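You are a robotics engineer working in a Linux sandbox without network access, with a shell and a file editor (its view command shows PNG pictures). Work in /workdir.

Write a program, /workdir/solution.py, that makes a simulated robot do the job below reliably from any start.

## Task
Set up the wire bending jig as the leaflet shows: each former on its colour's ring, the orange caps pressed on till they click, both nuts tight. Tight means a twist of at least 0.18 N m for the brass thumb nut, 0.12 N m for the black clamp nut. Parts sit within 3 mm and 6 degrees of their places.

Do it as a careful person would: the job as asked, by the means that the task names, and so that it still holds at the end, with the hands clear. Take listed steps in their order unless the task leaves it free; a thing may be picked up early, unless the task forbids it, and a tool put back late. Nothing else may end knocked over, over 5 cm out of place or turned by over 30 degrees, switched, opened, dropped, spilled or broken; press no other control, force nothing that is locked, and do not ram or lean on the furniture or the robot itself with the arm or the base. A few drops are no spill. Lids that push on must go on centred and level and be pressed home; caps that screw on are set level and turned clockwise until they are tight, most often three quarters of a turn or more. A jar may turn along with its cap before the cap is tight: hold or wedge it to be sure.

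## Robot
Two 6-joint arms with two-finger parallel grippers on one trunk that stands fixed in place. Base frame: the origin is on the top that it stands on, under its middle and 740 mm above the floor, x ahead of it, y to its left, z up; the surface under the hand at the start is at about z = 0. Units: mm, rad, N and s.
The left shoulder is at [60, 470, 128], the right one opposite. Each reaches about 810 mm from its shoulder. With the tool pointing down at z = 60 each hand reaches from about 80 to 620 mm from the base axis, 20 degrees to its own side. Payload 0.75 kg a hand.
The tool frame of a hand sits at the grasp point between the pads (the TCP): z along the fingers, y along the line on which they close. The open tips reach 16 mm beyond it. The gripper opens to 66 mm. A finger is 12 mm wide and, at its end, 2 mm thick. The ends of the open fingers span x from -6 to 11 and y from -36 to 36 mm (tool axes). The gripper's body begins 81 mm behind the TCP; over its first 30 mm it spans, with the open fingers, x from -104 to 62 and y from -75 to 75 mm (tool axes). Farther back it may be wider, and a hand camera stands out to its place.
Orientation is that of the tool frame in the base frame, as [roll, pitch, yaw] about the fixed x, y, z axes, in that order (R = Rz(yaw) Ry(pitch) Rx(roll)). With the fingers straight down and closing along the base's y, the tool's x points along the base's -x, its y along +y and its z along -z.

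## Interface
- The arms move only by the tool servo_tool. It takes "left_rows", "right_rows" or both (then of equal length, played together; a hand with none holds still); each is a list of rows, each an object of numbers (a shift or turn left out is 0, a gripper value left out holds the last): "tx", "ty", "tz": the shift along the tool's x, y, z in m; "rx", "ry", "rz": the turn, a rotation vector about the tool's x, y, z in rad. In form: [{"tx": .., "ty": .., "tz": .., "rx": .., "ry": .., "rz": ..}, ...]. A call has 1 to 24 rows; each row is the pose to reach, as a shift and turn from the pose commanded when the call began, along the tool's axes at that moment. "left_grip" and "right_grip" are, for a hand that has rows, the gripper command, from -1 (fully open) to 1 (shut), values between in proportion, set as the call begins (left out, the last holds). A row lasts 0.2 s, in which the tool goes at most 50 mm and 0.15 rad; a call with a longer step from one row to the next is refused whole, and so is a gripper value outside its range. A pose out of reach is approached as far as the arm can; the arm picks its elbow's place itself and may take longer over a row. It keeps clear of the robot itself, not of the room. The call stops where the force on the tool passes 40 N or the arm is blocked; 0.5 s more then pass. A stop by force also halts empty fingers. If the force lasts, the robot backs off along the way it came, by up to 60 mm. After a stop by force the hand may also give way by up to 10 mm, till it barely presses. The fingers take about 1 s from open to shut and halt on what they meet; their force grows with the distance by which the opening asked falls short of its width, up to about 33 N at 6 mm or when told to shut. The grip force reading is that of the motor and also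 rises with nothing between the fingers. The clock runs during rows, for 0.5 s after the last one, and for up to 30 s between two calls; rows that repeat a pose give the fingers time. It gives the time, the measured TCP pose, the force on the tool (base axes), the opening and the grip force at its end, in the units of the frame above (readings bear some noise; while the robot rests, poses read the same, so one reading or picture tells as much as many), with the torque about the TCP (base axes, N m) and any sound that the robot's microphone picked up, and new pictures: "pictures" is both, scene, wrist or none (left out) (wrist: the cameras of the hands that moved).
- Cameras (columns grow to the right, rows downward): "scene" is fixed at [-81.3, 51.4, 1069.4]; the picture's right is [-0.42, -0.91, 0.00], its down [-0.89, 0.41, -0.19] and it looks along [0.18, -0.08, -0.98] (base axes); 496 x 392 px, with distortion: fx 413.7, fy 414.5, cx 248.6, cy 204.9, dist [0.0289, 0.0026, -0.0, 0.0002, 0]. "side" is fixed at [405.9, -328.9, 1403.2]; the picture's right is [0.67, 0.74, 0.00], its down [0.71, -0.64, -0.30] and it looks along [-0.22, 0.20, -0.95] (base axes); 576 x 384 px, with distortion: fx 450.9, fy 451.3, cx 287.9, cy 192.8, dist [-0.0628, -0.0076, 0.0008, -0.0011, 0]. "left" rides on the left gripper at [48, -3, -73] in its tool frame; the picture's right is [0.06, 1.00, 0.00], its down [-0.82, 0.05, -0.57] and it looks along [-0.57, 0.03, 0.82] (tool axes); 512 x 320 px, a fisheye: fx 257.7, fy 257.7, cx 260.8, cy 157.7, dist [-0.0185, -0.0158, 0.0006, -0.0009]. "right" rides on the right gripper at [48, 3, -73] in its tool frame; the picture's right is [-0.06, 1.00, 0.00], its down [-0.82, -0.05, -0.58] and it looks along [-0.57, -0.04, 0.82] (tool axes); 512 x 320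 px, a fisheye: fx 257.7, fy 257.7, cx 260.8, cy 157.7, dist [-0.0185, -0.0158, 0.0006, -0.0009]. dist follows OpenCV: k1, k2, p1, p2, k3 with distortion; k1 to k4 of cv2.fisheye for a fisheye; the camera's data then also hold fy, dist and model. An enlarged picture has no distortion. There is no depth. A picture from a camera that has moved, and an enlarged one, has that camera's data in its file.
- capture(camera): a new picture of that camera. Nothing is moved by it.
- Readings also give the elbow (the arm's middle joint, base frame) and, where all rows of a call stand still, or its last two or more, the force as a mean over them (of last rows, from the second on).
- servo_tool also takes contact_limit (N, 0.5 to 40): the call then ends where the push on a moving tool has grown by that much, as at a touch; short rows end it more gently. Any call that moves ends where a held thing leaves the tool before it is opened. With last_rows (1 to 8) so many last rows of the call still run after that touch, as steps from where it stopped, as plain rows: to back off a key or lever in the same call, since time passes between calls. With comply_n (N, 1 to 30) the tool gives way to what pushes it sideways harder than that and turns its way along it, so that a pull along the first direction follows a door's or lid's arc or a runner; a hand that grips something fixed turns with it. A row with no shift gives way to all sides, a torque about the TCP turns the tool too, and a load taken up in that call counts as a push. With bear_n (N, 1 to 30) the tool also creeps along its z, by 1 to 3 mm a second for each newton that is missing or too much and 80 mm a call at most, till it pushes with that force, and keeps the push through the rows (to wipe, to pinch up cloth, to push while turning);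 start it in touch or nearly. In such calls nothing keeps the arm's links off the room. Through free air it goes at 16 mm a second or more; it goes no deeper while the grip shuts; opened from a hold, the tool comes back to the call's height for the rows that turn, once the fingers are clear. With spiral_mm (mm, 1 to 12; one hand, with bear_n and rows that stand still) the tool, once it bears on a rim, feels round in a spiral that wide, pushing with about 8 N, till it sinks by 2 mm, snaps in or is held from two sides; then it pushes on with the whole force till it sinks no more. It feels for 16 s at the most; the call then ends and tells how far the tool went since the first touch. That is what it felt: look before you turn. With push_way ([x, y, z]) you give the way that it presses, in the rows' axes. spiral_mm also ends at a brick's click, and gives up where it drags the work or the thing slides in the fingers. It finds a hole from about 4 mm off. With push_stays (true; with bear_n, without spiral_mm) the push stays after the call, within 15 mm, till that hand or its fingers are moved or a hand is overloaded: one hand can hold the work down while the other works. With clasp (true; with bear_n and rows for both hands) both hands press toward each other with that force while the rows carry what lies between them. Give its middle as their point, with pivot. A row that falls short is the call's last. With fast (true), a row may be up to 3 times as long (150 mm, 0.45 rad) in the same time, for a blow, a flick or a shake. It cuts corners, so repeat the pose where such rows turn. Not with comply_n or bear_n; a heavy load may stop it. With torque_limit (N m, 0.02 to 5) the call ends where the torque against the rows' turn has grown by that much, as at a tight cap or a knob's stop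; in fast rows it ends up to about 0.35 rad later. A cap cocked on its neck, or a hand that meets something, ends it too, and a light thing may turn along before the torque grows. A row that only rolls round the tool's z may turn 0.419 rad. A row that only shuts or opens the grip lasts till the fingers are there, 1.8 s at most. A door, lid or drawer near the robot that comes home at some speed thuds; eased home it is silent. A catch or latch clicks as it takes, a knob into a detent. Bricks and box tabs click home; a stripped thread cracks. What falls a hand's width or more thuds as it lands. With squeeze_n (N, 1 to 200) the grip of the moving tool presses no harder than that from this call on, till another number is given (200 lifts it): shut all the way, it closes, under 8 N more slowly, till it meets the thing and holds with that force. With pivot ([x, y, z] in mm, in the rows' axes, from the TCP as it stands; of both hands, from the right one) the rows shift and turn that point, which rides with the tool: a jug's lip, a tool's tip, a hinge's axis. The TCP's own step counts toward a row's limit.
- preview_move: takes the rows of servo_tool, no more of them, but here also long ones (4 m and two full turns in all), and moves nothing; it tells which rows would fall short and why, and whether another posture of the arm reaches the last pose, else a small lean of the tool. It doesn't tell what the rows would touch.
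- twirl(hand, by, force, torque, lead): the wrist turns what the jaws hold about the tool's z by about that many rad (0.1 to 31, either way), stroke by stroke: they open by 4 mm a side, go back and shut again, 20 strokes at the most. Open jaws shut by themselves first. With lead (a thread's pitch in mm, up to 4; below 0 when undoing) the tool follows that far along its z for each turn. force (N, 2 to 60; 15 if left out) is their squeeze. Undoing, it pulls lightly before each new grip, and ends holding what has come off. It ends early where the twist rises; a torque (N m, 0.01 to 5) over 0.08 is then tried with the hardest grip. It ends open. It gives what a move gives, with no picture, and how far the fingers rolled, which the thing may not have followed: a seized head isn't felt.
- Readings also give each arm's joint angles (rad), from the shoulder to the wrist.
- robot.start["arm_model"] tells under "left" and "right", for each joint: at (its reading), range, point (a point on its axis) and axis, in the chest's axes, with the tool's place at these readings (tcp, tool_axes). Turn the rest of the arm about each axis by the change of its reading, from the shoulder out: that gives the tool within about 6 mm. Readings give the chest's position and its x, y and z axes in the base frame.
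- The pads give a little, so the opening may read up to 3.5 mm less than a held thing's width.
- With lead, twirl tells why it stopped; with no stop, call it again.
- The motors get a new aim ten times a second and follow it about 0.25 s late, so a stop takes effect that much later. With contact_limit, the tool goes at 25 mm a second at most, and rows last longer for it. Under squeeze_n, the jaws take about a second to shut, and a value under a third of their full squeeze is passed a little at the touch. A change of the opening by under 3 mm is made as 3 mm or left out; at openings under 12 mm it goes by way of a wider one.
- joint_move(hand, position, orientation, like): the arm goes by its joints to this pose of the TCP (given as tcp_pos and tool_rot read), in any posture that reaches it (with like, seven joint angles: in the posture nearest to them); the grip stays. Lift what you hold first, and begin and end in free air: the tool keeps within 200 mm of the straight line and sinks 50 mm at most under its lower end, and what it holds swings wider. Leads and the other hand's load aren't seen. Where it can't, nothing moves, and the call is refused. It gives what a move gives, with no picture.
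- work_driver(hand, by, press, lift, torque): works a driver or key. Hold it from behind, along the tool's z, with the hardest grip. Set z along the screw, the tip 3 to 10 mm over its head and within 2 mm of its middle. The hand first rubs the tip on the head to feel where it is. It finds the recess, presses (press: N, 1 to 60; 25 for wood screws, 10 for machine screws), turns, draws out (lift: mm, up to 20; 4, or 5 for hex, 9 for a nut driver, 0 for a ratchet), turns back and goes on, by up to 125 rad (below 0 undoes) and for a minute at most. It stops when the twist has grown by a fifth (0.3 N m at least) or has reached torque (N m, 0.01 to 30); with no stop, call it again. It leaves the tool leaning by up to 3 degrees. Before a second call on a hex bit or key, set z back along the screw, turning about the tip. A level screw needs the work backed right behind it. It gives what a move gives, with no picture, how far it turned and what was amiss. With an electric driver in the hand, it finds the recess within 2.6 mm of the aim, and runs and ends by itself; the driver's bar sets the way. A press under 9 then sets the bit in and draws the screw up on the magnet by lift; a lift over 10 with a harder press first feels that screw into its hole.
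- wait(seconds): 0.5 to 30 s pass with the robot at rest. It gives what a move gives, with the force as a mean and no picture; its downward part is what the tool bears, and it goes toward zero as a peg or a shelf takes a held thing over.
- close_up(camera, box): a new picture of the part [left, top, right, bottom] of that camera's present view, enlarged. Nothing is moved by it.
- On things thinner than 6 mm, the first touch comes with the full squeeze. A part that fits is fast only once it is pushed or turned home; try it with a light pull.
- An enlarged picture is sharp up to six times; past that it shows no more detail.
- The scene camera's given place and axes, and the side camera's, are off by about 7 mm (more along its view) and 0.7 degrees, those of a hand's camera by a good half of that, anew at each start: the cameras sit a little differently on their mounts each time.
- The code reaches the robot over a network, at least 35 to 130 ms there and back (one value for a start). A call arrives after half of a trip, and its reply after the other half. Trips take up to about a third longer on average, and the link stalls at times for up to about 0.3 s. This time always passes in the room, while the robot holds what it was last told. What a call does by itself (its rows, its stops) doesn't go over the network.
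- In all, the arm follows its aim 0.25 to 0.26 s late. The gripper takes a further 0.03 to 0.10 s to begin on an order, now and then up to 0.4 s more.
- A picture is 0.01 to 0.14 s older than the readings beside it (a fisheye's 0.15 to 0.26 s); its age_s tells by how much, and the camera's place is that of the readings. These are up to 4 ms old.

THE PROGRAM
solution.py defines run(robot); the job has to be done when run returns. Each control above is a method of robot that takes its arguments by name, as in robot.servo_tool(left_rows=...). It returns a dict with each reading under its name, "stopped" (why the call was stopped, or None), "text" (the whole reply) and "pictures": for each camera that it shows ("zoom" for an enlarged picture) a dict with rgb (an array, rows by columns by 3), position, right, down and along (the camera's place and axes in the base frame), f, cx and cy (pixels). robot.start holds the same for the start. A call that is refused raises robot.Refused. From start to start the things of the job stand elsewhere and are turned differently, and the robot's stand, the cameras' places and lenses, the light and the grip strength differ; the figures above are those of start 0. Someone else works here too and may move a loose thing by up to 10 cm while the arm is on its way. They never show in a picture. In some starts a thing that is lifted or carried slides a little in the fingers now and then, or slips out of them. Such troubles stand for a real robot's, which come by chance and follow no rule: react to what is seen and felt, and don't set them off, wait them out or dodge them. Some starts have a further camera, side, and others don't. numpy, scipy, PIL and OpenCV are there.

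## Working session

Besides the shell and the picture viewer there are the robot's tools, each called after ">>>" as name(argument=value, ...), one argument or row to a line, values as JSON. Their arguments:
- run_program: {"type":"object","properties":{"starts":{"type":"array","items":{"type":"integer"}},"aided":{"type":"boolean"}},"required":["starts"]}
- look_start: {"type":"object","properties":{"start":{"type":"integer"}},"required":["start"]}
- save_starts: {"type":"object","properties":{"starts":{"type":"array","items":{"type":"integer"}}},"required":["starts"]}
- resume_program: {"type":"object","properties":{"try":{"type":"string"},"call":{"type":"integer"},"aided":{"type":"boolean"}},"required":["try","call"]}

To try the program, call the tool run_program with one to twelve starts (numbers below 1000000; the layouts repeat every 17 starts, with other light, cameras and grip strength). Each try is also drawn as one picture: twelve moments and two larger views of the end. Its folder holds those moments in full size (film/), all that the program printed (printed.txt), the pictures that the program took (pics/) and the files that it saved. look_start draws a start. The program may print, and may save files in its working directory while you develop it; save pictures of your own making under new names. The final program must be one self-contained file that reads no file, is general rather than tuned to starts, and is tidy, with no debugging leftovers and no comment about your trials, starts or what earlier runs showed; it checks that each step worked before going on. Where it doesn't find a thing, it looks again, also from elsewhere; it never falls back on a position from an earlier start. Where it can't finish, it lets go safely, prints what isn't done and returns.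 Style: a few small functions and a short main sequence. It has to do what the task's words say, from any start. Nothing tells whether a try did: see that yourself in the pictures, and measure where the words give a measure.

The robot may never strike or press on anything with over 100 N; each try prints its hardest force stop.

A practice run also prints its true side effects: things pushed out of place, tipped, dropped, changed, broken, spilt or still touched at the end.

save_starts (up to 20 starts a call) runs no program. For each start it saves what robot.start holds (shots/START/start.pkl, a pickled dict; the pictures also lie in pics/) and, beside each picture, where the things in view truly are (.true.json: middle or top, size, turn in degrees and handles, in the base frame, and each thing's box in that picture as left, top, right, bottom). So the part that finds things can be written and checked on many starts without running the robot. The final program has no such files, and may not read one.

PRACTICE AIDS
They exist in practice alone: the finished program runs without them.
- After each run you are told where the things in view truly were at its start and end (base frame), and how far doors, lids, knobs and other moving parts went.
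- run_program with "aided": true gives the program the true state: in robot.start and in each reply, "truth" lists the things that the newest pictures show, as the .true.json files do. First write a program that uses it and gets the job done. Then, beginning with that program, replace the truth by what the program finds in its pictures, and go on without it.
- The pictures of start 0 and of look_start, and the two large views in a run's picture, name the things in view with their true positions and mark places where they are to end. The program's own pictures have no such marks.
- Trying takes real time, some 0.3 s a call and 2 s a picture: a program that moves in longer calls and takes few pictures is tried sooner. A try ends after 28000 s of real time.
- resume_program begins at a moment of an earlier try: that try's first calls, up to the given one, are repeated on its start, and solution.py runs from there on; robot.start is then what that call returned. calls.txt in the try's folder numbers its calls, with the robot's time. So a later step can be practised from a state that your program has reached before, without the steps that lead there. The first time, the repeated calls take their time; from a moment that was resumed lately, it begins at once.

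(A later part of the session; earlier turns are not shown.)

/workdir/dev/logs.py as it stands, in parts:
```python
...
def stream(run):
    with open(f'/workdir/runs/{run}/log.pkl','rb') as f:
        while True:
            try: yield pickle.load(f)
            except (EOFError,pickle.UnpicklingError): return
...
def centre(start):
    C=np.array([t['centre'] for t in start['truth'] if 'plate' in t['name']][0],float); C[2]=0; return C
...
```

```bash
cd /workdir && sed -E 's/ +/ /g; s/\[ /[/g; s/ \]/]/g' runs/019_start18/dev.txt | grep -v "every row" | awk '/^\[360 /,/^\[410 /' | cut -c1-330
```

```text
[360 748s #107] part steel roller [-74.23 452.47 6.77] 0 0.42 TRUE [-74. 453. 7.] 0
[364 759s #107] grasp left strain 3.29 lean 20.0 slant 20.0 own 1.52
[365 759s #108] resight 0.71 [0.43 0.19 -0.55]
[369 766s #108] gripped 24.3 26.0 [-0.24 0.01 -0.14 -0.02 0.01 -0.34]
[370 766s #109] hold 0.4 [-0.42 0.24 0.]
[373 773s #110] hold 0.13 [0.01 -0.09 1.38]
[374 773s #111] plate 0.23 [-0.07 -0.27 -0.23 0.2 0.16 0.06]
[375 775s #111] UNSETTLED [6.47 0.6 3.2] 23.8
[375 775s #111] goal [24. 58. 22.6] [0. 0. 1.] lean 20.01 strain 0.51 miss [6.47 0.6 29.2] elbow 1.24
[376 777s #111] sink [8.42 0.86 27.85] [3.6, 0.2, 5.4] 23.8
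[376 777s #111] SEEK [8.42 0.86 27.85]
[377 783s #111] >> servo_tool stopped in row 4 (left hand): it sank and bears again, or is held from two sides; the commanded pose is now the measured one ['the left tool went since the first touch: [4.8, -2.6, -7.6]', 'stopped in row 4 (left hand): it sank and bears again, or is held from two sides; the commanded pose is now th
[377 783s #111] sought [13.72 -2.3 20.38]
[378 785s #111] sink [13.95 -0.28 20.65] [4.0, -2.2, 1.7] 23.8
[378 785s #111] SEEK [13.95 -0.28 20.65]
[379 790s #111] >> servo_tool stopped in row 4 (left hand): it sank and bears again, or is held from two sides; the commanded pose is now the measured one ['the left tool went since the first touch: [1.5, 2.1, -8.5]', 'stopped in row 4 (left hand): it sank and bears again, or is held from two sides; the commanded pose is now the
[379 790s #111] sought [15.5 1.46 11.62]
[380 792s #111] sink [15.44 2.14 11.7] [1.0, 6.0, 1.1] 23.8
[380 792s #111] SEEK [15.44 2.14 11.7]
[381 810s #111] >> servo_tool None ['the left tool went since the first touch: [-1.3, 2.6, -1.4]']
[382 811s #111] >> servo_tool stopped in row 1 (left hand): the force on the tool changed by as much as was asked; the commanded pose now lies on the row's line, as far along as the tool got ["stopped in row 1 (left hand): the force on the tool changed by as much as was asked; the commanded pose now lies on the row's line, as fa
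[382 811s #111] sought [13.7 4.71 10.31]
[383 813s #111] sink [12.85 3.72 10.47] [-2.3, 9.8, 3.4] 23.8
[383 813s #111] SEEK [12.85 3.72 10.47]
[384 830s #111] >> servo_tool None ['the left tool went since the first touch: [0.8, 1.0, -3.9]']
[385 831s #111] >> servo_tool stopped in row 1 (left hand): the force on the tool changed by as much as was asked; the commanded pose now lies on the row's line, as far along as the tool got ["stopped in row 1 (left hand): the force on the tool changed by as much as was asked; the commanded pose now lies on the row's line, as fa
[385 831s #111] sought [13.33 3.51 6.56]
[386 835s #111] >> servo_tool None ["left hand out of reach, approached as far as the arm can: row 17 (row 17: the arm would meet the robot's body; short by 12.0 mm and 0.0 rad)"]
[387 836s #111] >> servo_tool None ["left hand out of reach, approached as far as the arm can: row 2 (row 2: the arm would meet the robot's body; short by 6.0 mm and 0.017 rad)"]
[387 836s #111] sink [0.3 -2.61 77.97] [0.1, -1.9, 3.5] 23.8
[389 840s #111] SETBACK it would not go down
[393 847s #113] locate steel roller [-80.04 457.47 13.49] 0.11
[393 847s #113] locate steel roller [-72.19 459.22 8.29] 0.04
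[393 847s #113] locate steel roller [-71.68 465.81 13.68] 0.11
[393 847s #113] locate steel roller [-80.1 457.72 12.55] 0.08
[393 847s #113] locate steel roller [-85.26 452.63 12.26] 0.08
[393 847s #113] locate steel roller [-88.21 446.79 16.95] 0.06
[393 847s #113] locate steel roller [-75.8 441.1 90.33] 0.02
[397 856s #115] locate steel roller [-56.75 166.38 27.96] 0.19
[397 856s #115] locate steel roller [-56.18 166.59 28.29] 0.16
[397 856s #115] locate steel roller [-52.61 176.3 10.03] 0.15
[397 856s #115] locate steel roller [-61.49 177.01 11.79] 0.17
[397 856s #115] locate steel roller [-69.32 167.45 27.76] 0.15
[397 856s #115] locate steel roller [-62.13 160.1 14.24] 0.2
[397 856s #115] locate steel roller [-61.79 161.18 13.21] 0.16
[401 865s #117] locate steel roller [67.77 178.44 13.27] 0.15
[401 865s #117] locate steel roller [66.61 182.96 20.46] 0.14
[401 865s #117] locate steel roller [65.09 186.45 26.86] 0.11
[401 865s #117] locate steel roller [61.11 187.47 28.58] 0.12
[401 865s #117] locate steel roller [59.84 178.41 13.37] 0.16
[401 865s #117] locate steel roller [56.02 168.94 24.96] 0.15
[401 865s #117] locate steel roller [65.09 170.25 27.23] 0.12
[409 879s #121] survey [('red fo', 130, -248, 0.48), ('purple', 149, -373, 0.47), ('blue f', 17, -242, 0.47), ('green ', 106, -413, 0.43), ('yellow', 85, -311, 0.32), ('gold w', 88, 368, 0.47), ('orange', 101, 427, 0.4), ('brass ', 91, 242, 0.39), ('brown ', 90, 302, 0.38), ('orange', 146, 257, 0.37), ('orange', -11, 388, 0.34),
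[413 886s #123] locate steel roller [-188.7 420.25 23.33] 0.14
[413 886s #123] locate steel roller [-178.73 432.07 12.32] 0.13
[413 886s #123] locate steel roller [-181.1 433.56 11.2] 0.14
[413 886s #123] locate steel roller [-194.21 433.91 10.93] 0.14
[413 886s #123] locate steel roller [-202.35 432.41 11.92] 0.13
[413 886s #123] locate steel roller [-193.32 418.59 24.9] 0.14
[413 886s #123] locate steel roller [-179.83 418.29 25.27] 0.14
[417 896s #125] locate steel roller [-136.38 429.66 13.91] 0.14
[417 896s #125] locate steel roller [-127.6 425.21 22.96] 0.14
[417 896s #125] locate steel roller [-131.82 431.91 12.27] 0.12
[417 896s #125] locate steel roller [-142.65 432.92 11.52] 0.15
[417 896s #125] locate steel roller [-147.3 426.96 15.62] 0.14
[417 896s #125] locate steel roller [-141.56 415.71 24.14] 0.13
[417 896s #125] locate steel roller [-131.16 418.91 26.91] 0.11
[421 906s #127] locate steel roller [-81.84 477.6 14.36] 0.17
[421 906s #127] locate steel roller [-71.39 475.54 20.07] 0.14
[421 906s #127] locate steel roller [-79.4 480.91 13.99] 0.17
[421 906s #127] locate steel roller [-82.03 481.74 12.12] 0.17
[421 906s #127] locate steel roller [-87.67 473.95 13.31] 0.18
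[421 906s #127] locate steel roller [-86.85 472.51 16.95] 0.13
[421 906s #127] locate steel roller [-78.4 472.11 18.87] 0.2
[425 916s #129] locate steel roller [83.21 398.98 14.78] 0.15
[425 916s #129] locate steel roller [84.8 399.46 13.85] 0.14
[425 916s #129] locate steel roller [84.27 399.54 13.75] 0.15
[425 916s #129] locate steel roller [73.73 402.76 11.39] 0.11
[425 916s #129] locate steel roller [69.38 399.56 10.07] 0.11
[425 916s #129] locate steel roller [70.87 392.29 18.8] 0.11
[425 916s #129] locate steel roller [80.43 393.01 19.08] 0.11
[429 925s #131] locate steel roller [-98.99 449.3 15.02] 0.17
[429 925s #131] locate steel roller [-98.48 447.67 15.98] 0.17
[429 925s #131] locate steel roller [-100.52 456.4 14.12] 0.19
[429 925s #131] locate steel roller [-106.33 458.01 26.84] 0.2
[429 925s #131] locate steel roller [-111.38 452.03 12.74] 0.19
[429 925s #131] locate steel roller [-103.39 441.88 22.48] 0.2
[429 925s #131] locate steel roller [-97. 445.72 17.34] 0.17
[447 948s #140] survey [('red fo', 130, -248, 0.48), ('purple', 149, -373, 0.47), ('blue f', 17, -242, 0.47), ('green ', 106, -413, 0.43), ('yellow', 85, -311, 0.32), ('gold w', 89, 369, 0.44), ('brass ', 90, 242, 0.44), ('orange', 146, 257, 0.4), ('brown ', 90, 302, 0.4), ('orange', -11, 388, 0.37), ('orange', 101, 427, 0.36), 
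[451 957s #142] locate steel roller [-96.95 457.57 12.22] 0.17
[451 957s #142] locate steel roller [-78.67 461.44 25.09] 0.17
[451 957s #142] locate steel roller [-79.72 465.08 20.71] 0.12
[451 957s #142] locate steel roller [-97.91 469.54 10.51] 0.2
[451 957s #142] locate steel roller [-103.65 464.15 11.24] 0.2
[451 957s #142] locate steel roller [-93.15 449.35 24.38] 0.21
[451 957s #142] locate steel roller [-93.27 448.71 17.68] 0.15
[455 968s #144] locate steel roller [60.35 131.83 26.96] 0.12
[455 968s #144] locate steel roller [65.83 130.37 16.13] 0.16
[455 968s #144] locate steel roller [64.41 140.33 18.7] 0.15
[455 968s #144] locate steel roller [46.83 135.08 34.67] 0.1
[455 968s #144] locate steel roller [35.71 133.12 24.88] 0.09
[455 968s #144] locate steel roller [47.49 117.34 31.7] 0.11
[455 968s #144] locate steel roller [62.09 123.26 23.08] 0.14
[476 1000s #154] survey [('red fo', 130, -248, 0.48), ('purple', 149, -373, 0.47), ('blue f', 17, -242, 0.47), ('green ', 106, -413, 0.43), ('yellow', 85, -311, 0.32), ('gold w', 89, 369, 0.44), ('brass ', 90, 242, 0.44), ('orange', 146, 257, 0.4), ('brown ', 90, 302, 0.4), ('orange', -11, 388, 0.37), ('orange', 101, 427, 0.36),
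[480 1009s #156] locate steel roller [-56.04 -170.99 28.08] 0.2
[480 1009s #156] locate steel roller [-43.8 -169.63 30.76] 0.28
[480 1009s #156] locate steel roller [-55.2 -170.66 27.78] 0.23
[480 1009s #156] locate steel roller [-60.91 -164.6 21.21] 0.25
[480 1009s #156] locate steel roller [-68.28 -168.53 28.66] 0.24
[480 1009s #156] locate steel roller [-62.2 -177.41 14.91] 0.15
[480 1009s #156] locate steel roller [-47.48 -184.64 28.91] 0.16
[480 1009s #156] part steel roller [-43.8 -169.63 30.76] 63 0.28 TRUE [24. 9. 23.] 0
[484 1020s #156] grasp right strain 2.67 lean 55.17 slant 10.0 own 142.28
[485 1020s #157] resight 0.09 [1.24 -1.08 0.5]
[487 1023s #157] SETBACK it is no longer where it was
[491 1032s #159] locate steel roller [-43.53 -164.28 18.82] 0.13
[491 1032s #159] locate steel roller [-34.27 -171.59 26.26] 0.12
[491 1032s #159] locate steel roller [-35.87 -158.98 6.95] 0.15
[491 1032s #159] locate steel roller [-53.68 -156.91 14.33] 0.19
[491 1032s #159] locate steel roller [-53.33 -165.79 25.06] 0.13
[491 1032s #159] locate steel roller [-50.64 -176.41 15.07] 0.1
[491 1032s #159] locate steel roller [-34.25 -171.61 26.28] 0.13
[495 1040s #161] locate steel roller [-28.72 -163.36 22.26] 0.14
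[495 1040s #161] locate steel roller [-19.95 -164.75 27.18] 0.14
[495 1040s #161] locate steel roller [-27.23 -163.47 22.67] 0.15
[495 1040s #161] locate steel roller [-34.98 -163.38 22.28] 0.15
[495 1040s #161] locate steel roller [-42.16 -164.7 27.31] 0.16
[495 1040s #161] locate steel roller [-36.84 -177.62 37.27] 0.16
[495 1040s #161] locate steel roller [-23.78 -179.74 33.06] 0.14
[499 1048s #163] locate steel roller [62.34 -161.07 20.71] 0.18
[499 1048s #163] locate steel roller [69.97 -161.91 24.3] 0.15
[499 1048s #163] locate steel roller [61.25 -160.61 13.25] 0.21
[499 1048s #163] locate steel roller [61.28 -160.78 13.36] 0.17
[499 1048s #163] locate steel roller [50.44 -170.07 29.32] 0.16
[499 1048s #163] locate steel roller [60.83 -174.59 5.62] 0.14
[499 1048s #163] locate steel roller [63.57 -176.91 10.21] 0.13
[507 1060s #167] survey [('red fo', 130, -248, 0.48), ('purple', 149, -373, 0.47), ('green ', 106, -413, 0.43), ('yellow', 85, -311, 0.32), ('gold w', 89, 369, 0.44), ('brass ', 90, 242, 0.44), ('orange', 146, 257, 0.4), ('brown ', 90, 302, 0.4), ('orange', -11, 388, 0.37), ('orange', 101, 427, 0.36), ('blue f', 16, -241, 0.47),
[511 1068s #169] locate steel roller [-74.63 -123.39 31.92] 0.17
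[511 1068s #169] locate steel roller [-67.94 -126.74 16.32] 0.17
[511 1068s #169] locate steel roller [-74.04 -118.38 30.82] 0.17
[511 1068s #169] locate steel roller [-74.42 -118.29 31.6] 0.17
[511 1068s #169] locate steel roller [-82.78 -118.37 13.35] 0.14
[511 1068s #169] locate steel roller [-72.97 -131.68 28.05] 0.18
[511 1068s #169] locate steel roller [-75.77 -133.26 30.85] 0.18
[515 1076s #171] locate steel roller [-80.3 -156.6 9.93] 0.14
[515 1076s #171] locate steel roller [-63.3 -162.53 14.91] 0.28
[515 1076s #171] locate steel roller [-73.56 -148.11 26.] 0.16
[515 1076s #171] locate steel roller [-80.78 -155.54 8.49] 0.13
[515 1076s #171] locate steel roller [-80.21 -155.79 8.] 0.13
[515 1076s #171] locate steel roller [-80.43 -163.43 25.84] 0.14
[515 1076s #171] locate steel roller [-75.21 -163.33 26.17] 0.19
[515 1076s #171] part steel roller [-63.3 -162.53 14.91] 69 0.28 TRUE [24. 9. 23.] 0
[515 1076s #171] SETBACK no way was found to take it
[519 1090s #173] locate steel roller [-64.15 -161.15 11.96] 0.23
[519 1090s #173] locate steel roller [-53.14 -163.46 27.12] 0.18
[519 1090s #173] locate steel roller [-55.88 -147.8 20.25] 0.21
[519 1090s #173] locate steel roller [-68.53 -154.1 6.29] 0.19
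[519 1090s #173] locate steel roller [-72.59 -161.37 24.25] 0.19
[519 1090s #173] locate steel roller [-64.07 -162.19 12.71] 0.21
[519 1090s #173] locate steel roller [-57.75 -164.91 22.21] 0.23
[524 1103s #175] locate steel roller [-108.79 -329.81 14.91] 0.11
[524 1103s #175] locate steel roller [-90.92 -323.2 25.11] 0.11
[524 1103s #175] locate steel roller [-99.98 -314.28 25.01] 0.11
[524 1103s #175] locate steel roller [-105.96 -308.88 24.59] 0.12
[524 1103s #175] locate steel roller [-116.66 -322.93 14.29] 0.13
[524 1103s #175] locate steel roller [-111.01 -332.98 16.95] 0.12
[524 1103s #175] locate steel roller [-102.82 -336.53 14.45] 0.11
[528 1112s #177] locate steel roller [57.72 -177.85 17.48] 0.11
[528 1112s #177] locate steel roller [66.99 -181.24 8.42] 0.1
[528 1112s #177] locate steel roller [67.95 -165.73 12.18] 0.13
[528 1112s #177] locate steel roller [45.61 -167.7 34.85] 0.13
[528 1112s #177] locate steel roller [51.65 -172.26 25.98] 0.12
[528 1112s #177] locate steel roller [47.69 -185.38 37.29] 0.1
[528 1112s #177] locate steel roller [63.07 -181.27 8.19] 0.1
[536 1124s #181] survey [('red fo', 130, -248, 0.48), ('purple', 149, -373, 0.47), ('green ', 106, -413, 0.43), ('yellow', 85, -311, 0.32), ('gold w', 89, 369, 0.44), ('brass ', 90, 242, 0.44), ('orange', 146, 257, 0.4), ('brown ', 90, 302, 0.4), ('orange', -11, 388, 0.37), ('orange', 101, 427, 0.36), ('blue f', 16, -241, 0.48),
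[540 1131s #183] locate steel roller [-71.3 -81.16 9.48] 0.17
[540 1131s #183] locate steel roller [-67.75 -84.21 12.31] 0.16
[540 1131s #183] locate steel roller [-70.81 -68.27 12.56] 0.16
[540 1131s #183] locate steel roller [-85.33 -71.6 19.] 0.16
[540 1131s #183] locate steel roller [-83.7 -78.24 24.47] 0.12
[540 1131s #183] locate steel roller [-83.48 -88.09 24.73] 0.17
[540 1131s #183] locate steel roller [-70.7 -90.46 12.76] 0.17
[545 1141s #185] locate steel roller [-70.25 -25.75 22.59] 0.14
[545 1141s #185] locate steel roller [-66.2 -16.45 17.22] 0.2
[545 1141s #185] locate steel roller [-66.54 -13.33 15.7] 0.15
[545 1141s #185] locate steel roller [-73.69 -16.53 3.73] 0.11
[545 1141s #185] locate steel roller [-87.21 -23.48 9.32] 0.1
[545 1141s #185] locate steel roller [-72.61 -31.28 3.98] 0.13
[545 1141s #185] locate steel roller [-70.41 -31.67 8.59] 0.17
[549 1150s #187] locate steel roller [-74.02 -120.89 4.1] 0.13
[549 1150s #187] locate steel roller [-69.74 -115.2 4.9] 0.15
[549 1150s #187] locate steel roller [-69.91 -113.84 4.47] 0.15
[549 1150s #187] locate steel roller [-87.22 -113.95 9.75] 0.1
[549 1150s #187] locate steel roller [-87.45 -120.88 9.44] 0.1
[549 1150s #187] locate steel roller [-87.42 -128.86 9.54] 0.1
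[549 1150s #187] locate steel roller [-74.8 -129.18 29.93] 0.16
[553 1160s #189] locate steel roller [-73.52 -43.44 34.86] 0.15
[553 1160s #189] locate steel roller [-64.79 -38.49 19.96] 0.14
< truncated lines 199-270 >
...49), ('green ', 103, -413, 0.45), 
[670 1370s #244] locate steel roller [63.97 -163.89 8.52] 0.16
[670 1370s #244] locate steel roller [63.05 -170.45 35.75] 0.13
[670 1370s #244] locate steel roller [64.3 -158.84 7.87] 0.14
[670 1370s #244] locate steel roller [64.15 -158.88 8.13] 0.14
[670 1370s #244] locate steel roller [57.18 -173.77 35.7] 0.13
[670 1370s #244] locate steel roller [60.39 -175.68 24.45] 0.13
[670 1370s #244] locate steel roller [67.34 -178.86 4.44] 0.11
[674 1379s #246] locate steel roller [-66.46 -174.72 24.08] 0.16
[674 1379s #246] locate steel roller [-56.57 -174.72 23.7] 0.12
[674 1379s #246] locate steel roller [-60.77 -163.71 9.63] 0.15
[674 1379s #246] locate steel roller [-65.99 -159.5 21.16] 0.18
[674 1379s #246] locate steel roller [-66.52 -174.7 24.12] 0.16
[674 1379s #246] locate steel roller [-66.81 -181.8 22.49] 0.09
[674 1379s #246] locate steel roller [-59.86 -187.28 30.79] 0.09
[678 1390s #248] locate steel roller [181.28 -280.39 26.78] 0.15
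[678 1390s #248] locate steel roller [191.88 -282.49 29.96] 0.13
[678 1390s #248] locate steel roller [181.81 -270.55 19.57] 0.18
[678 1390s #248] locate steel roller [182.64 -270.74 20.68] 0.17
[678 1390s #248] locate steel roller [172.71 -274.74 30.22] 0.13
[678 1390s #248] locate steel roller [182. -285.89 29.9] 0.1
[678 1390s #248] locate steel roller [183.05 -284.03 32.78] 0.15
[682 1398s #250] locate steel roller [120.08 -283.71 3.32] 0.06
[682 1398s #250] locate steel roller [126.34 -283.48 10.28] 0.1
[682 1398s #250] locate steel roller [132.03 -277.19 13.5] 0.09
[682 1398s #250] locate steel roller [108.35 -269.56 3.32] 0.1
[682 1398s #250] locate steel roller [108.01 -284.21 10.54] 0.14
[682 1398s #250] locate steel roller [111.13 -286.4 14.48] 0.08
[682 1398s #250] locate steel roller [126.71 -289.52 10.32] 0.11
[682 1398s #250] GIVEN UP no steel roller was found
[682 1398s #250] ===== orange axle cap
[687 1410s #252] part orange axle cap [-11.66 388.46 18.13] 0 0.48 TRUE [-11. 388. 18.] 0
[690 1416s #252] grasp left strain 0.46 lean 0.0 slant 0.0 own 50.52
[691 1416s #253] resight 0.42 [0.16 -0.08 0.09]
[695 1422s #253] gripped 17.0 17.71 [-0.16 -0.21 0.27 0.09 -0.01 0.13]
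[696 1422s #254] hold 0.16 [-0.2 -0.15 -0.02]
[700 1432s #255] hold 0.19 [-0.01 0.01 -0.3]
[701 1432s #256] plate 0.15 [0.35 0.21 -0.19 0.09 -0.05 -0.]
[704 1438s #256] UNSETTLED [1.31 0.71 -5.25] 17.0
[704 1438s #256] goal [24. 8. 38.03] [0. 0. 1.] lean 0.01 strain 0.84 miss [1.31 0.71 5.75] elbow 0.73
[705 1439s #256] sink [1.13 0.02 1.35] [3.6, -12.2, 3.3] 17.0
[706 1441s #256] sink [1.03 0.39 1.85] [-4.5, 13.8, -2.2] 17.0
[707 1443s #256] press 3 [1.25 -0.39 1.25] [0.1, 1.7, 2.1]
[708 1444s #256] >> servo_tool None ['heard: snap']
[708 1444s #256] press 6 [0.88 -0.05 0.36] [1.1, -2.8, 4.8]
[711 1448s #257] resight 0.32 [0.4 -0.17 -0.55]
[711 1448s #257] ===== orange axle cap
[715 1457s #259] part orange axle cap [100.96 427.55 7.98] 0 0.51 TRUE [101. 427. 8.] 0
[718 1466s #259] grasp left strain 0.38 lean 0.0 slant 0.0 own 104.02
[719 1466s #260] resight 0.42 [-0.91 -0.83 -0.1]
[721 1470s #260] gripped 17.0 17.71 [-0.14 -0.75 0.46 0.18 0.08 -0.19]
[722 1470s #261] hold 0.19 [0.58 0.22 0.01]
[726 1482s #262] hold 0.18 [-0.03 0.05 -0.31]
[727 1482s #263] plate 0.14 [-0.12 -0.62 -0.17 0.04 0.04 0.09]
[734 1493s #263] goal [-16. 33. 38.03] [0. 0. 1.] lean 0.01 strain 0.67 miss [0.06 0.49 9.75] elbow 1.0
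[735 1495s #263] sink [0.07 0.26 4.94] [3.1, -6.4, 2.3] 17.0
[736 1497s #263] sink [0.28 0.63 1.03] [3.1, -9.6, 5.4] 17.0
[737 1498s #263] sink [0.28 0.72 1.13] [-0.4, 2.3, 0.6] 17.0
[738 1500s #263] press 3 [0.38 0.72 1.13] [-2.8, 7.2, 0.4]
[739 1502s #263] >> servo_tool None ['heard: snap']
[739 1502s #263] press 6 [0.48 1.12 0.03] [-1.0, 4.4, 3.7]
[742 1505s #264] resight 0.34 [-0.17 0.84 -0.67]
[742 1505s #264] ===== orange axle cap
[746 1513s #266] part orange axle cap [146.36 257.05 8.64] 89 0.47 TRUE [146. 257. 9.] 90
[749 1524s #266] grasp left strain 1.21 lean 38.66 slant 50.0 own 283.28
[750 1524s #267] resight 0.39 [0.41 0.47 -0.15]
[754 1531s #267] gripped 16.6 17.71 [-0.38 0.48 0.07 0.26 0.07 -0.25]
[755 1531s #268] hold 0.17 [-0.08 0.38 -0.]
[759 1541s #269] hold 0.14 [0. -0. 0.18]
[760 1543s #269] goal [0. 245. 17.3] [0. 0. 1.] lean 50.0 strain 1.64 miss [1.02 0.47 5.75] elbow 1.86
[761 1545s #269] sink [0.79 1.11 0.04] [-1.4, -1.0, -1.4] 16.6
[767 1558s #271] part orange axle cap [2.4 247.09 17.45] 0 0.46 TRUE [2. 247. 18.] 0
[770 1566s #271] grasp left strain 0.41 lean 0.0 slant 0.0 own 149.29
[771 1566s #272] resight 0.41 [-0.35 -0.14 0.22]
[774 1571s #272] gripped 16.6 17.71 [-0.68 -0.41 -0.46 0.21 -0.02 -0.14]
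[775 1571s #273] hold 0.16 [0.33 -0.19 0.01]
[779 1581s #274] hold 0.18 [-0.03 0. -0.14]
[780 1581s #275] plate 0.34 [-0.09 0.42 0.02 -0.09 0.01 -0.06]
[782 1585s #275] UNSETTLED [0.7 0.44 -5.08] 16.6
[782 1585s #275] goal [24. 58. 38.03] [0. 0. 1.] lean 0.01 strain 0.66 miss [0.7 0.44 5.92] elbow 1.07
[783 1586s #275] sink [0.94 -0.12 1.51] [-2.3, 4.1, 0.4] 16.6
[784 1588s #275] sink [0.86 -0.41 1.41] [-1.4, 4.1, 3.6] 16.6
[785 1590s #275] press 3 [0.88 -0.49 1.42] [-1.5, 1.6, 5.7]
[786 1592s #275] >> servo_tool None ['heard: snap']
[786 1592s #275] press 6 [0.48 -0.04 0.21] [-0.4, -0.3, 7.7]
[789 1595s #276] resight 0.38 [0.31 -0.36 0.21]
[789 1595s #276] ===== purple former
[795 1609s #278] part purple former [147.26 -373.1 9.4] 0 0.57 TRUE [149. -374. 10.] 0
[798 1616s #278] grasp right strain 0.59 lean 0.0 slant 0.0 own 149.8
[799 1616s #279] resight 0.51 [0.04 0.18 0.27]
[802 1621s #279] gripped 17.9 18.91 [-0.48 0.67 0.2 -0.25 -0.14 -0.07]
[803 1621s #280] hold 0.27 [0.33 0.6 0.03]
[806 1628s #281] hold 0.24 [0.03 0.02 -0.03]
[807 1628s #282] plate 0.31 [-0.7 -0.4 2.01 0.56 -0.47 0.45]
[814 1639s #282] goal [-46. -28. 25.6] [0. 0. 1.] lean 0.04 strain 0.42 miss [0.23 -0.25 18.95] elbow 1.58
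[815 1641s #282] sink [-0.28 0.02 14.31] [-0.4, -3.6, -0.5] 17.9
[816 1643s #282] sink [0.56 0.74 9.11] [2.3, 2.1, 0.8] 17.9
[817 1644s #282] sink [0.18 0.46 4.48] [0.3, -0.1, -1.0] 17.9
[818 1646s #282] sink [0.59 0.73 0.18] [0.7, 1.0, -0.1] 17.9
[821 1650s #283] resight 0.42 [0.37 0.19 0.91]
[821 1650s #283] ===== blue former
[825 1658s #285] part blue former [16.09 -241.6 19.89] 0 0.57 TRUE [17. -242. 20.] 0
[828 1663s #285] grasp right strain 0.49 lean 0.0 slant 0.0 own 88.78
[829 1663s #286] resight 0.48 [-0.06 -0.11 0.23]
[831 1667s #286] gripped 23.4 24.88 [-0.09 -0.1 0.5 0.1 0.26 0.32]
[832 1667s #287] hold 0.23 [-0.21 -0.31 -0.05]
[835 1671s #288] hold 0.26 [0. 0.05 -0.2]
[836 1671s #289] plate 0.42 [-0.43 -0.1 -0.55 0.29 0.1 -0.2]
[841 1680s #289] goal [-2. -146. 25.6] [0. 0. 1.] lean 0.02 strain 0.35 miss [0.03 0.37 18.83] elbow 1.94
[842 1682s #289] sink [0.06 0. 12.91] [3.3, 4.0, -1.0] 23.4
[843 1684s #289] sink [-0.27 -0.2 7.3] [-0.1, -0.8, -0.7] 23.4
[844 1685s #289] sink [-0.78 0.26 1.66] [-0.6, 0.3, -0.1] 23.4
[845 1687s #289] sink [-0.4 0.47 0.35] [-1.3, -0.9, 2.5] 23.4
[848 1690s #290] resight 0.45 [-0.26 -0.5 0.14]
[848 1690s #290] ===== green former
[852 1700s #292] part green former [104.84 -412.49 15.39] 25 0.48 TRUE [107. -413. 16.] 26
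[855 1705s #292] grasp right strain 0.59 lean 25.47 slant 0.0 own 111.52
[856 1705s #293] resight 0.4 [-0.26 -0.06 -0.18]
[858 1709s #293] gripped 29.6 30.85 [0.06 -0.11 0.16 -0.14 -0.15 0.3]
[859 1709s #294] hold 0.23 [0.06 -0.2 -0.03]
[862 1714s #295] hold 0.2 [-0. 0.02 -0.49]
[863 1714s #296] plate 0.33 [0. -0.31 -0.26 -0.13 -0.03 0.08]
[870 1726s #296] goal [46. -126. 25.6] [0. 0. 1.] lean 0.02 strain 0.22 miss [-0.13 -0.11 18.32] elbow 1.76
[871 1728s #296] sink [-0.16 -0.47 12.31] [-0.1, -1.5, -1.4] 29.6
[872 1730s #296] sink [0.34 -0.32 6.11] [1.7, -0.1, -0.3] 29.6
[873 1732s #296] sink [-0.16 -0.38 0.08] [-0.5, -0.2, -0.4] 29.6
[876 1735s #297] resight 0.35 [-0.07 -0.38 -0.59]
[876 1735s #297] ===== yellow former
[880 1744s #299] part yellow former [84.22 -310.54 20.14] 0 0.57 TRUE [86. -311. 20.] 0
[883 1749s #299] grasp right strain 0.42 lean 0.0 slant 0.0 own 109.3
[884 1749s #300] resight 0.48 [-0.28 -0.09 0.04]
[886 1753s #300] gripped 36.8 37.82 [-0.04 0.21 -0.06 -0.18 -0.02 0.16]
[887 1753s #301] hold 0.17 [0.42 0.29 0.02]
[890 1758s #302] hold 0.18 [0.03 0.02 -0.21]
[891 1758s #303] plate 0.59 [-0.53 -0.96 1.23 -0.01 0.09 -0.03]
[897 1769s #303] goal [-38. -82. 25.6] [0. 0. 1.] lean 0.01 strain 0.28 miss [0.32 -0.16 19.28] elbow 1.78
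[898 1770s #303] sink [0.59 -0.17 14.07] [-0.8, -1.8, -1.5] 36.6
[899 1772s #303] sink [0.53 0.19 8.94] [-1.0, -1.9, 0.0] 36.6
[900 1774s #303] sink [0.6 0.02 2.83] [-0.8, -2.6, -1.6] 36.6
[901 1776s #303] sink [0.45 -0.66 -0.38] [-0.5, -2.4, -1.3] 36.6
[904 1779s #304] resight 0.32 [0.52 -0.34 -0.43]
[904 1779s #304] ===== red former
[908 1788s #306] part red former [129.13 -248.13 16.62] 19 0.53 TRUE [130. -248. 17.] 20
[911 1796s #306] grasp right strain 0.5 lean 12.48 slant 10.0 own 185.6
[912 1796s #307] resight 0.49 [0.49 -0.25 0.25]
[916 1803s #307] gripped 45.0 45.78 [-0.36 0.18 1.21 -0.04 -0.12 0.02]
[917 1803s #308] hold 0.24 [0.09 -0.19 -0.02]
[921 1812s #309] hold 0.23 [0.03 -0.03 -0.47]
[922 1812s #310] plate 0.3 [0.43 0.22 -0.43 -0.07 0.01 0.02]
[929 1824s #310] goal [36. -62. 25.6] [0. 0. 1.] lean 9.99 strain 0.79 miss [0.84 0.74 18.07] elbow 1.46
[930 1826s #310] sink [-0. 0.33 13.06] [-0.1, -0.4, -0.5] 45.0
[931 1827s #310] sink [0.5 0.13 7.76] [1.6, 0.5, -0.6] 45.0
[932 1829s #310] sink [0.38 0.19 1.95] [2.5, 2.8, -0.6] 45.0
[933 1831s #310] sink [0.25 0.65 -0.06] [2.2, 3.6, 1.9] 45.0
[936 1834s #311] resight 0.42 [0.51 1.03 0.3]
[936 1834s #311] ===== gold wire spool
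[941 1846s #313] part gold wire spool [88.1 368.51 24.75] 0 0.57 TRUE [88. 368. 25.] 0
[943 1850s #313] grasp left strain 0.33 lean 0.0 slant 0.0 own 124.36
[944 1850s #314] resight 0.58 [-0.73 -0.19 -0.1]
[948 1857s #314] gripped 50.6 54.0 [0.01 1.16 -0.64 -0.32 -0.1 0.13]
[949 1857s #315] hold 0.38 [-0.92 0.89 -0.01]
[952 1862s #316] hold 0.16 [-0.01 0.02 -0.25]
[953 1862s #317] plate 5.47 [0.19 -0.11 0.17 -0.16 -0. -0.08]
[958 1870s #317] goal [28. 130. 30.6] [0. 0. 1.] lean 0.03 strain 0.19 miss [-0.28 0.02 56.7] elbow 1.36
[959 1872s #317] sink [-0.39 0.22 51.48] [1.3, -2.1, -1.2] 50.6
[960 1874s #317] sink [-0.71 1.08 45.36] [0.3, 1.2, -1.7] 50.6
[961 1876s #317] sink [-0.59 0.57 41.35] [-2.3, 3.5, -1.6] 50.6
[962 1878s #317] sink [0.13 0.51 36.42] [1.5, 0.6, -1.1] 50.6
[963 1880s #317] sink [-0.49 1.13 31.5] [-1.4, 3.8, 0.0] 50.6
[964 1881s #317] sink [-0.4 0.93 25.78] [-1.0, 2.6, -1.5] 50.6
[965 1883s #317] sink [-0.61 1.02 20.56] [-0.5, 1.1, -1.5] 50.6
[966 1885s #317] sink [-0.5 0.96 16.55] [-0.7, 1.0, -1.1] 50.6
[967 1887s #317] sink [-0.2 0.14 13.44] [-1.5, 0.1, 0.5] 50.6
[968 1889s #317] sink [0.31 0.17 9.11] [1.5, -2.5, -0.4] 50.6
[969 1890s #317] sink [-0.14 0.72 3.9] [-1.1, 2.2, -2.5] 50.6
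[970 1892s #317] sink [-0.67 1.08 -0.11] [-1.8, 2.2, -2.5] 50.6
[973 1896s #318] resight 0.31 [-0.45 0.59 -0.22]
[973 1896s #318] ===== brown brake disc
[977 1904s #320] part brown brake disc [89.94 302.53 14.61] 0 0.55 TRUE [90. 302. 15.] 0
[980 1910s #320] grasp left strain 0.5 lean 0.0 slant 0.0 own 164.08
[981 1910s #321] resight 0.47 [0.17 -0.49 -0.44]
[983 1914s #321] gripped 31.7 34.0 [0.44 0.24 -0.55 -0.05 0.26 -0.06]
[984 1914s #322] hold 0.32 [-0.4 -0.03 -0.02]
[987 1919s #323] hold 0.27 [0.03 0. -0.43]
[988 1919s #324] plate 0.56 [0.14 -0.26 -0.38 -0.17 -0.06 -0.01]
[989 1922s #324] goal [28. 130. 50.6] [0. 0. 1.] lean 0.03 strain 0.25 miss [0.28 0.04 26.49] elbow 1.36
[990 1923s #324] sink [0.07 1.06 19.98] [-2.3, 4.4, -1.2] 31.7
[991 1925s #324] sink [0.13 1.06 13.06] [0.3, -0.6, 0.7] 31.7
[992 1927s #324] sink [0.25 0.96 6.43] [0.3, -1.1, 0.3] 31.7
[993 1929s #324] sink [0.03 1.19 -0.19] [-0.7, 0.3, -0.3] 31.7
[996 1932s #325] resight 0.44 [-0.14 1.94 -0.48]
[996 1932s #325] ===== brass thumb nut
[1000 1940s #327] part brass thumb nut [89.53 242.49 17.64] 0 0.47 TRUE [90. 242. 18.] 0
[1003 1946s #327] grasp left strain 0.2 lean 0.0 slant 0.0 own 202.06
[1004 1946s #328] resight 0.39 [0.14 -0.29 -0.15]
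[1007 1952s #328] gripped 28.8 29.2 [0.36 -0.07 0.38 -0.25 0.16 -0.32]
[1008 1952s #329] hold 0.23 [-0.24 -0.14 -0.01]
[1012 1961s #330] hold 0.19 [0.06 -0.03 -0.14]
[1013 1961s #331] plate 0.72 [0.36 -0.08 0.13 -0.13 -0.1 -0.16]
[1020 1973s #331] goal [28. 130. 62.9] [0. 0. 1.] lean 0.01 strain 0.25 miss [-1.12 0.29 16.73] elbow 1.36
[1021 1975s #331] sink [0.13 -0.32 2.72] [3.3, -4.0, 0.7] 28.6
[1022 1976s #331] sink [0.28 0.04 0.32] [-0.9, 2.3, -0.4] 28.6
[1023 1982s #331] roll 1.58 2.65 7.51 M 0.12 28.6 [-0.28 -0.03 0.02]
[1023 1982s #331] stroke 0.0 7.51 0.11
[1030 2006s #331] roll 1.9 -0.98 7.13 M 0.15 29.0 [0.26 0.64 -0.2]
[1031 2010s #331] roll 1.9 0.92 6.75 M 0.11 29.0 [0.29 -0.3 -0.44]
[1032 2015s #331] roll 1.73 2.64 6.41 M 0.1 29.0 [-0.5 -0.33 -0.41]
[1032 2015s #331] stroke 0.0 6.41 0.11
[1038 2037s #331] roll 1.9 -0.96 6.04 M 0.1 28.8 [0.03 0.56 0.4]
[1039 2042s #331] roll 1.9 0.92 5.66 M 0.17 28.8 [0.45 -0.24 0.46]
[1040 2046s #331] roll 1.73 2.64 5.32 M 0.15 28.8 [-0.34 -0.11 0.41]
[1040 2046s #331] stroke 0.0 5.32 0.11
[1046 2066s #331] roll 1.9 -0.97 4.94 M 0.16 28.8 [0.03 0.54 0.89]
[1047 2071s #331] roll 1.9 0.92 4.57 M 0.1 28.5 [0.08 -1.09 0.53]
[1048 2076s #331] roll 1.73 2.64 4.22 M 0.1 28.5 [-0.95 0.25 0.46]
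[1048 2076s #331] stroke 0.0 4.22 0.11
[1055 2101s #331] roll 1.9 -0.97 3.85 M 0.13 29.1 [-0.47 0.67 0.08]
[1056 2105s #331] roll 1.9 0.92 3.47 M 0.06 29.1 [0.57 0.43 -0.16]
[1057 2110s #331] roll 1.73 2.64 3.13 M 0.17 29.1 [0.24 -0.5 -0.12]
[1057 2110s #331] stroke 0.0 3.13 0.11
[1065 2134s #331] roll 1.9 -0.97 2.76 M 0.14 28.5 [0.62 0.61 -0.94]
[1066 2139s #331] roll 1.9 0.92 2.38 M 0.05 28.3 [0.05 -0.65 -0.77]
[1067 2144s #331] roll 1.73 2.64 2.04 M 0.08 28.3 [-0.77 0.03 -1.14]
[1067 2144s #331] stroke 0.0 2.04 0.11
[1075 2168s #331] roll 1.9 -0.97 1.66 M 0.15 29.1 [0.51 0.55 -0.04]
[1076 2172s #331] roll 1.9 0.92 1.29 M 0.11 29.1 [0.41 -0.63 -0.08]
[1077 2177s #331] roll 1.73 2.65 0.94 M 0.12 29.1 [-0.58 0.04 -0.15]
[1077 2177s #331] stroke 0.0 0.94 0.11
[1085 2201s #331] roll 1.9 -0.98 0.57 M 0.16 28.2 [-0.19 0.49 -0.05]
[1086 2205s #331] >> servo_tool stopped in row 17 (left hand): the torque grew by the amount asked; the commanded pose is now the measured one ['stopped in row 17 (left hand): the torque grew by the amount asked; the commanded pose is now the measured one']
[1086 2205s #331] roll 1.9 0.77 0.22 M -0.35 28.3 [0.48 -0.23 -0.23]
[1087 2206s #331] roll 0.05 0.8 0.21 M 0.4 28.3 [0.5 -0.18 -0.33]
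[1088 2208s #331] roll 0.05 0.82 0.21 M 0.38 28.3 [0.52 -0.09 -0.32]
[1089 2209s #331] roll 0.05 0.84 0.21 M 0.42 28.5 [0.52 0.01 -0.32]
[1090 2210s #331] roll 0.05 0.86 0.2 M 0.49 28.5 [0.63 0.19 -0.31]
[1091 2212s #331] roll 0.05 0.88 0.2 M 0.46 28.5 [0.42 0.26 -0.42]
[1091 2212s #331] stroke 0.34 0.2 0.12
[1094 2215s #332] resight 0.38 [0.46 -0.14 -0.44]
```

```bash
cd /workdir && cat dev/vw.py; cat dev/logs.py; ls runs/019_start18 runs/019_start18/film
```

```text
import sys; sys.path.insert(0,'/workdir/dev')
from logs import *; from show import grid
run=sys.argv[1]; ks=[int(a) for a in sys.argv[2].split(',')]
st,sh=shots(run,lambda d:d['k'] in ks)
ims=[]
for s in sh:
    im=np.uint8(np.clip(s.rgb,0,1)**float(sys.argv[3] if len(sys.argv)>3 else 1)*255).copy()
    if im.shape[0]!=512: im=np.pad(im,((96,96),(0,0),(0,0)))
    cv2.putText(im,str(s.k),(5,25),0,.8,(255,255,0),2); ims.append(im)
n=len(ims); c=min(n,3 if n<=6 else 4); grid(ims,c,(1400//c if c>2 else 512,)*2)
import pickle,sys,cv2,numpy as np
sys.path.insert(0,'/workdir/dev')
import lib
def stream(run):
    with open(f'/workdir/runs/{run}/log.pkl','rb') as f:
        while True:
            try: yield pickle.load(f)
            except (EOFError,pickle.UnpicklingError): return
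def mk(d):
    data={**d['data'],'rgb':cv2.imdecode(d['data']['rgb'],1)}
    s=lib.Shot(data,d['tool'],d['mount'],d['gap'],d['white']); s.k=d['k']; s.arm=d['arm']; s.place=d['place']; s.truth=d['truth']; s.tag=d['tag']; s.n=d['n']
    if 'tracked' in d: s.pose=d['tracked']
    return s
def raw(run):
    out={};start=None
    for kind,n,tag,d in stream(run):
        if kind=='start': start=d
        if kind=='shot': d['tag']=tag; d['n']=n; out[d['k']]=d
        if kind=='tracked' and d[0] in out: out[d[0]]['tracked']=d[1]
    return start,out
def shots(run,pred=lambda d:True):
    start,out=raw(run)
    return start,[mk(d) for d in out.values() if pred(d)]
def centre(start):
    C=np.array([t['centre'] for t in start['truth'] if 'plate' in t['name']][0],float); C[2]=0; return C
SET=(1,2,5,7,8,9,11,12,13,15,16,21)
def sset(n,pred=lambda d:True):
    st,rw,arms=pickle.load(open(f'/workdir/dev/set/{n}.pkl','rb')); st['arms']=arms
    return st,[mk(d) for d in rw.values() if pred(d)]
def offline_bench(n):
    st,sh=sset(n,lambda d:d['tag'] in('survey','cal') and d['place'] is None and (d['tag']=='survey' or 'tracked' in d))
    arms=[]
    for nm in('left','right'): a=lib.Arm.__new__(lib.Arm); a.__dict__=st['arms'][nm]; arms.append(a)
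    b=lib.Bench(arms,lib.fixtures(arms))
    L=lib.spot_off_table([s for s in sh if s.tag=='cal'],(110,-320),(290,320),0,(10,210))
    b.fixed.append((L@lib.frame([-10,0,0])@lib.turn(.5*lib.Y)@lib.frame([100,0,150]),np.array([100,212,160]),0)); b.L=L
    S=[s for s in sh if s.tag=='survey']
    for a in arms: b.mats[a.side]=(lib.spot_off_table([s for s in S if s.arm==a.name],(-120,340*a.side-160),(200,340*a.side+160),10,lib.MAT_HALF),np.array([*lib.MAT_HALF,10]),0)
    return st,S,b
KN={k.name:k for k in lib.KINDS}
def benches(run):
    for kind,n,tag,d in stream(run):
        if kind!='bench': continue
        arms=[]
        for x in d['arms']: a=lib.Arm.__new__(lib.Arm); a.__dict__=x; arms.append(a)
        b=lib.Bench(arms,d['fixed'],d['mats'],[lib.Part(KN[p[0]],*p[1:]) for p in d['parts']])
        yield n,b,lib.Journey(b,b.parts[d['index']],d['seat']),d['failed']
runs/019_start18:
calls.txt
dev.txt
film
film.png
log.pkl
pics
printed.txt
solution.py

runs/019_start18/film:
00_0s.png
01_51s.png
02_121s.png
03_198s.png
04_333s.png
05_513s.png
06_790s.png
07_982s.png
08_1216s.png
09_1498s.png
10_1850s.png
11_2220s.png
```

```bash
cd /workdir && python3 dev/vw.py 019_start18 109,110,111
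```

```text
(no output)
```

View /workdir/dev/v.png

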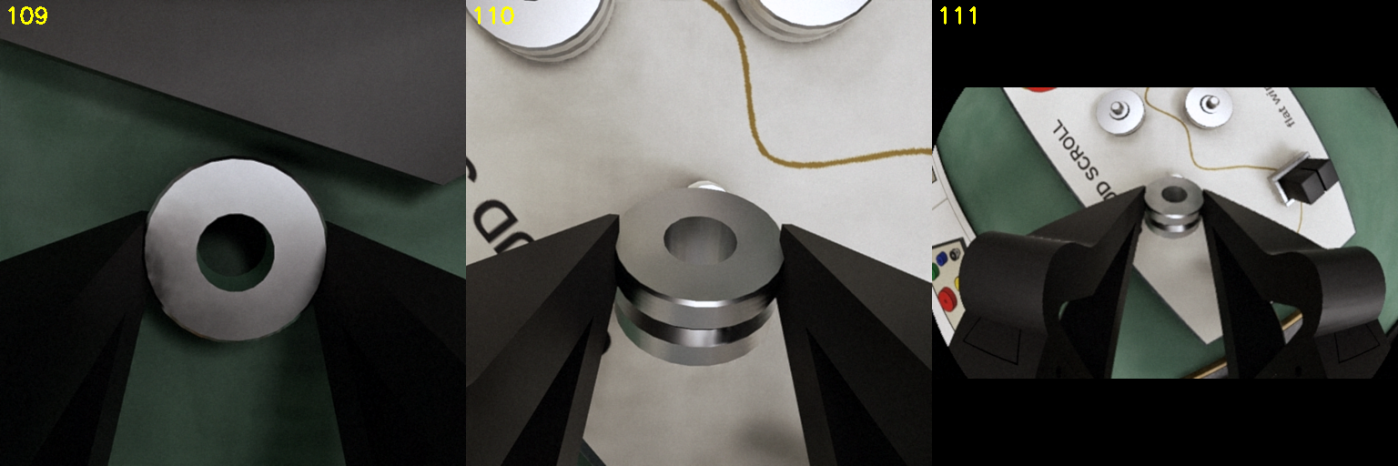

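```bash
cd /workdir && cat dev/c1.py | head -30; python3 - <<'E'
import sys; sys.path.insert(0,'dev')
from logs import *
np.set_printoptions(precision=1,suppress=True,linewidth=200)
for kind,n,tag,d in stream('019_start18'):
    if kind=='start': C=centre(d)
    if kind=='call' and 366<=n<=374:
        r=d[2]; t=[(np.round(np.array(x['centre'])-C,1).tolist(),x.get('tilt')) for x in r.get('truth') or [] if 'roller' in x['name']] if d[0] in('capture','close_up') else ''
        print(n,d[0],r.get('left_tcp_pos'),r.get('left_finger_gap'),r.get('left_ft_force'),t)
E
```

```text
import sys; sys.path.insert(0,'/workdir/dev')
from logs import *
np.set_printoptions(precision=3,suppress=True,linewidth=200)
run=sys.argv[1]; ns=[int(a) for a in sys.argv[2].split(',')]
for kind,n,tag,d in stream(run):
    if kind=='call' and n in ns:
        name,k,r=d
        print('---',n,name,{a:b for a,b in k.items() if 'rows' not in a})
        for a in k:
            if 'rows' in a and len(sys.argv)>3: print(np.array([list(x.values()) for x in k[a]])*[1000,1000,1000,1,1,1])
        print(r['text'][:1100])
366 servo_tool [164.3, 393.3, 20.6] 36.0 [0.4, 0.8, -1.0] 
367 servo_tool [164.1, 393.1, 21.4] 36.0 [1.6, 0.1, 0.9] 
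368 servo_tool [163.5, 393.7, 20.1] 36.0 [0.4, 0.0, -2.0] 
369 servo_tool [163.4, 393.7, 20.1] 24.3 [-0.1, 0.6, -0.1] 
370 close_up None None None [([24.0, 9.0, 23.0], 0), ([-74.0, 452.0, 7.0], 0), ([-16.0, 34.0, 23.0], 0)]
371 servo_tool [164.1, 393.2, 47.2] 24.0 [0.7, -1.8, -15.8] 
372 servo_tool [264.5, 12.5, 65.8] 23.8 [-0.1, -0.2, 0.8] 
373 close_up None None None [([24.0, 9.0, 23.0], 0), ([31.0, 63.0, 49.0], 56), ([-16.0, 34.0, 23.0], 0)]
374 capture None None None [([24.0, 9.0, 23.0], 0), ([31.0, 63.0, 49.0], 56), ([-16.0, 34.0, 23.0], 0)]
```

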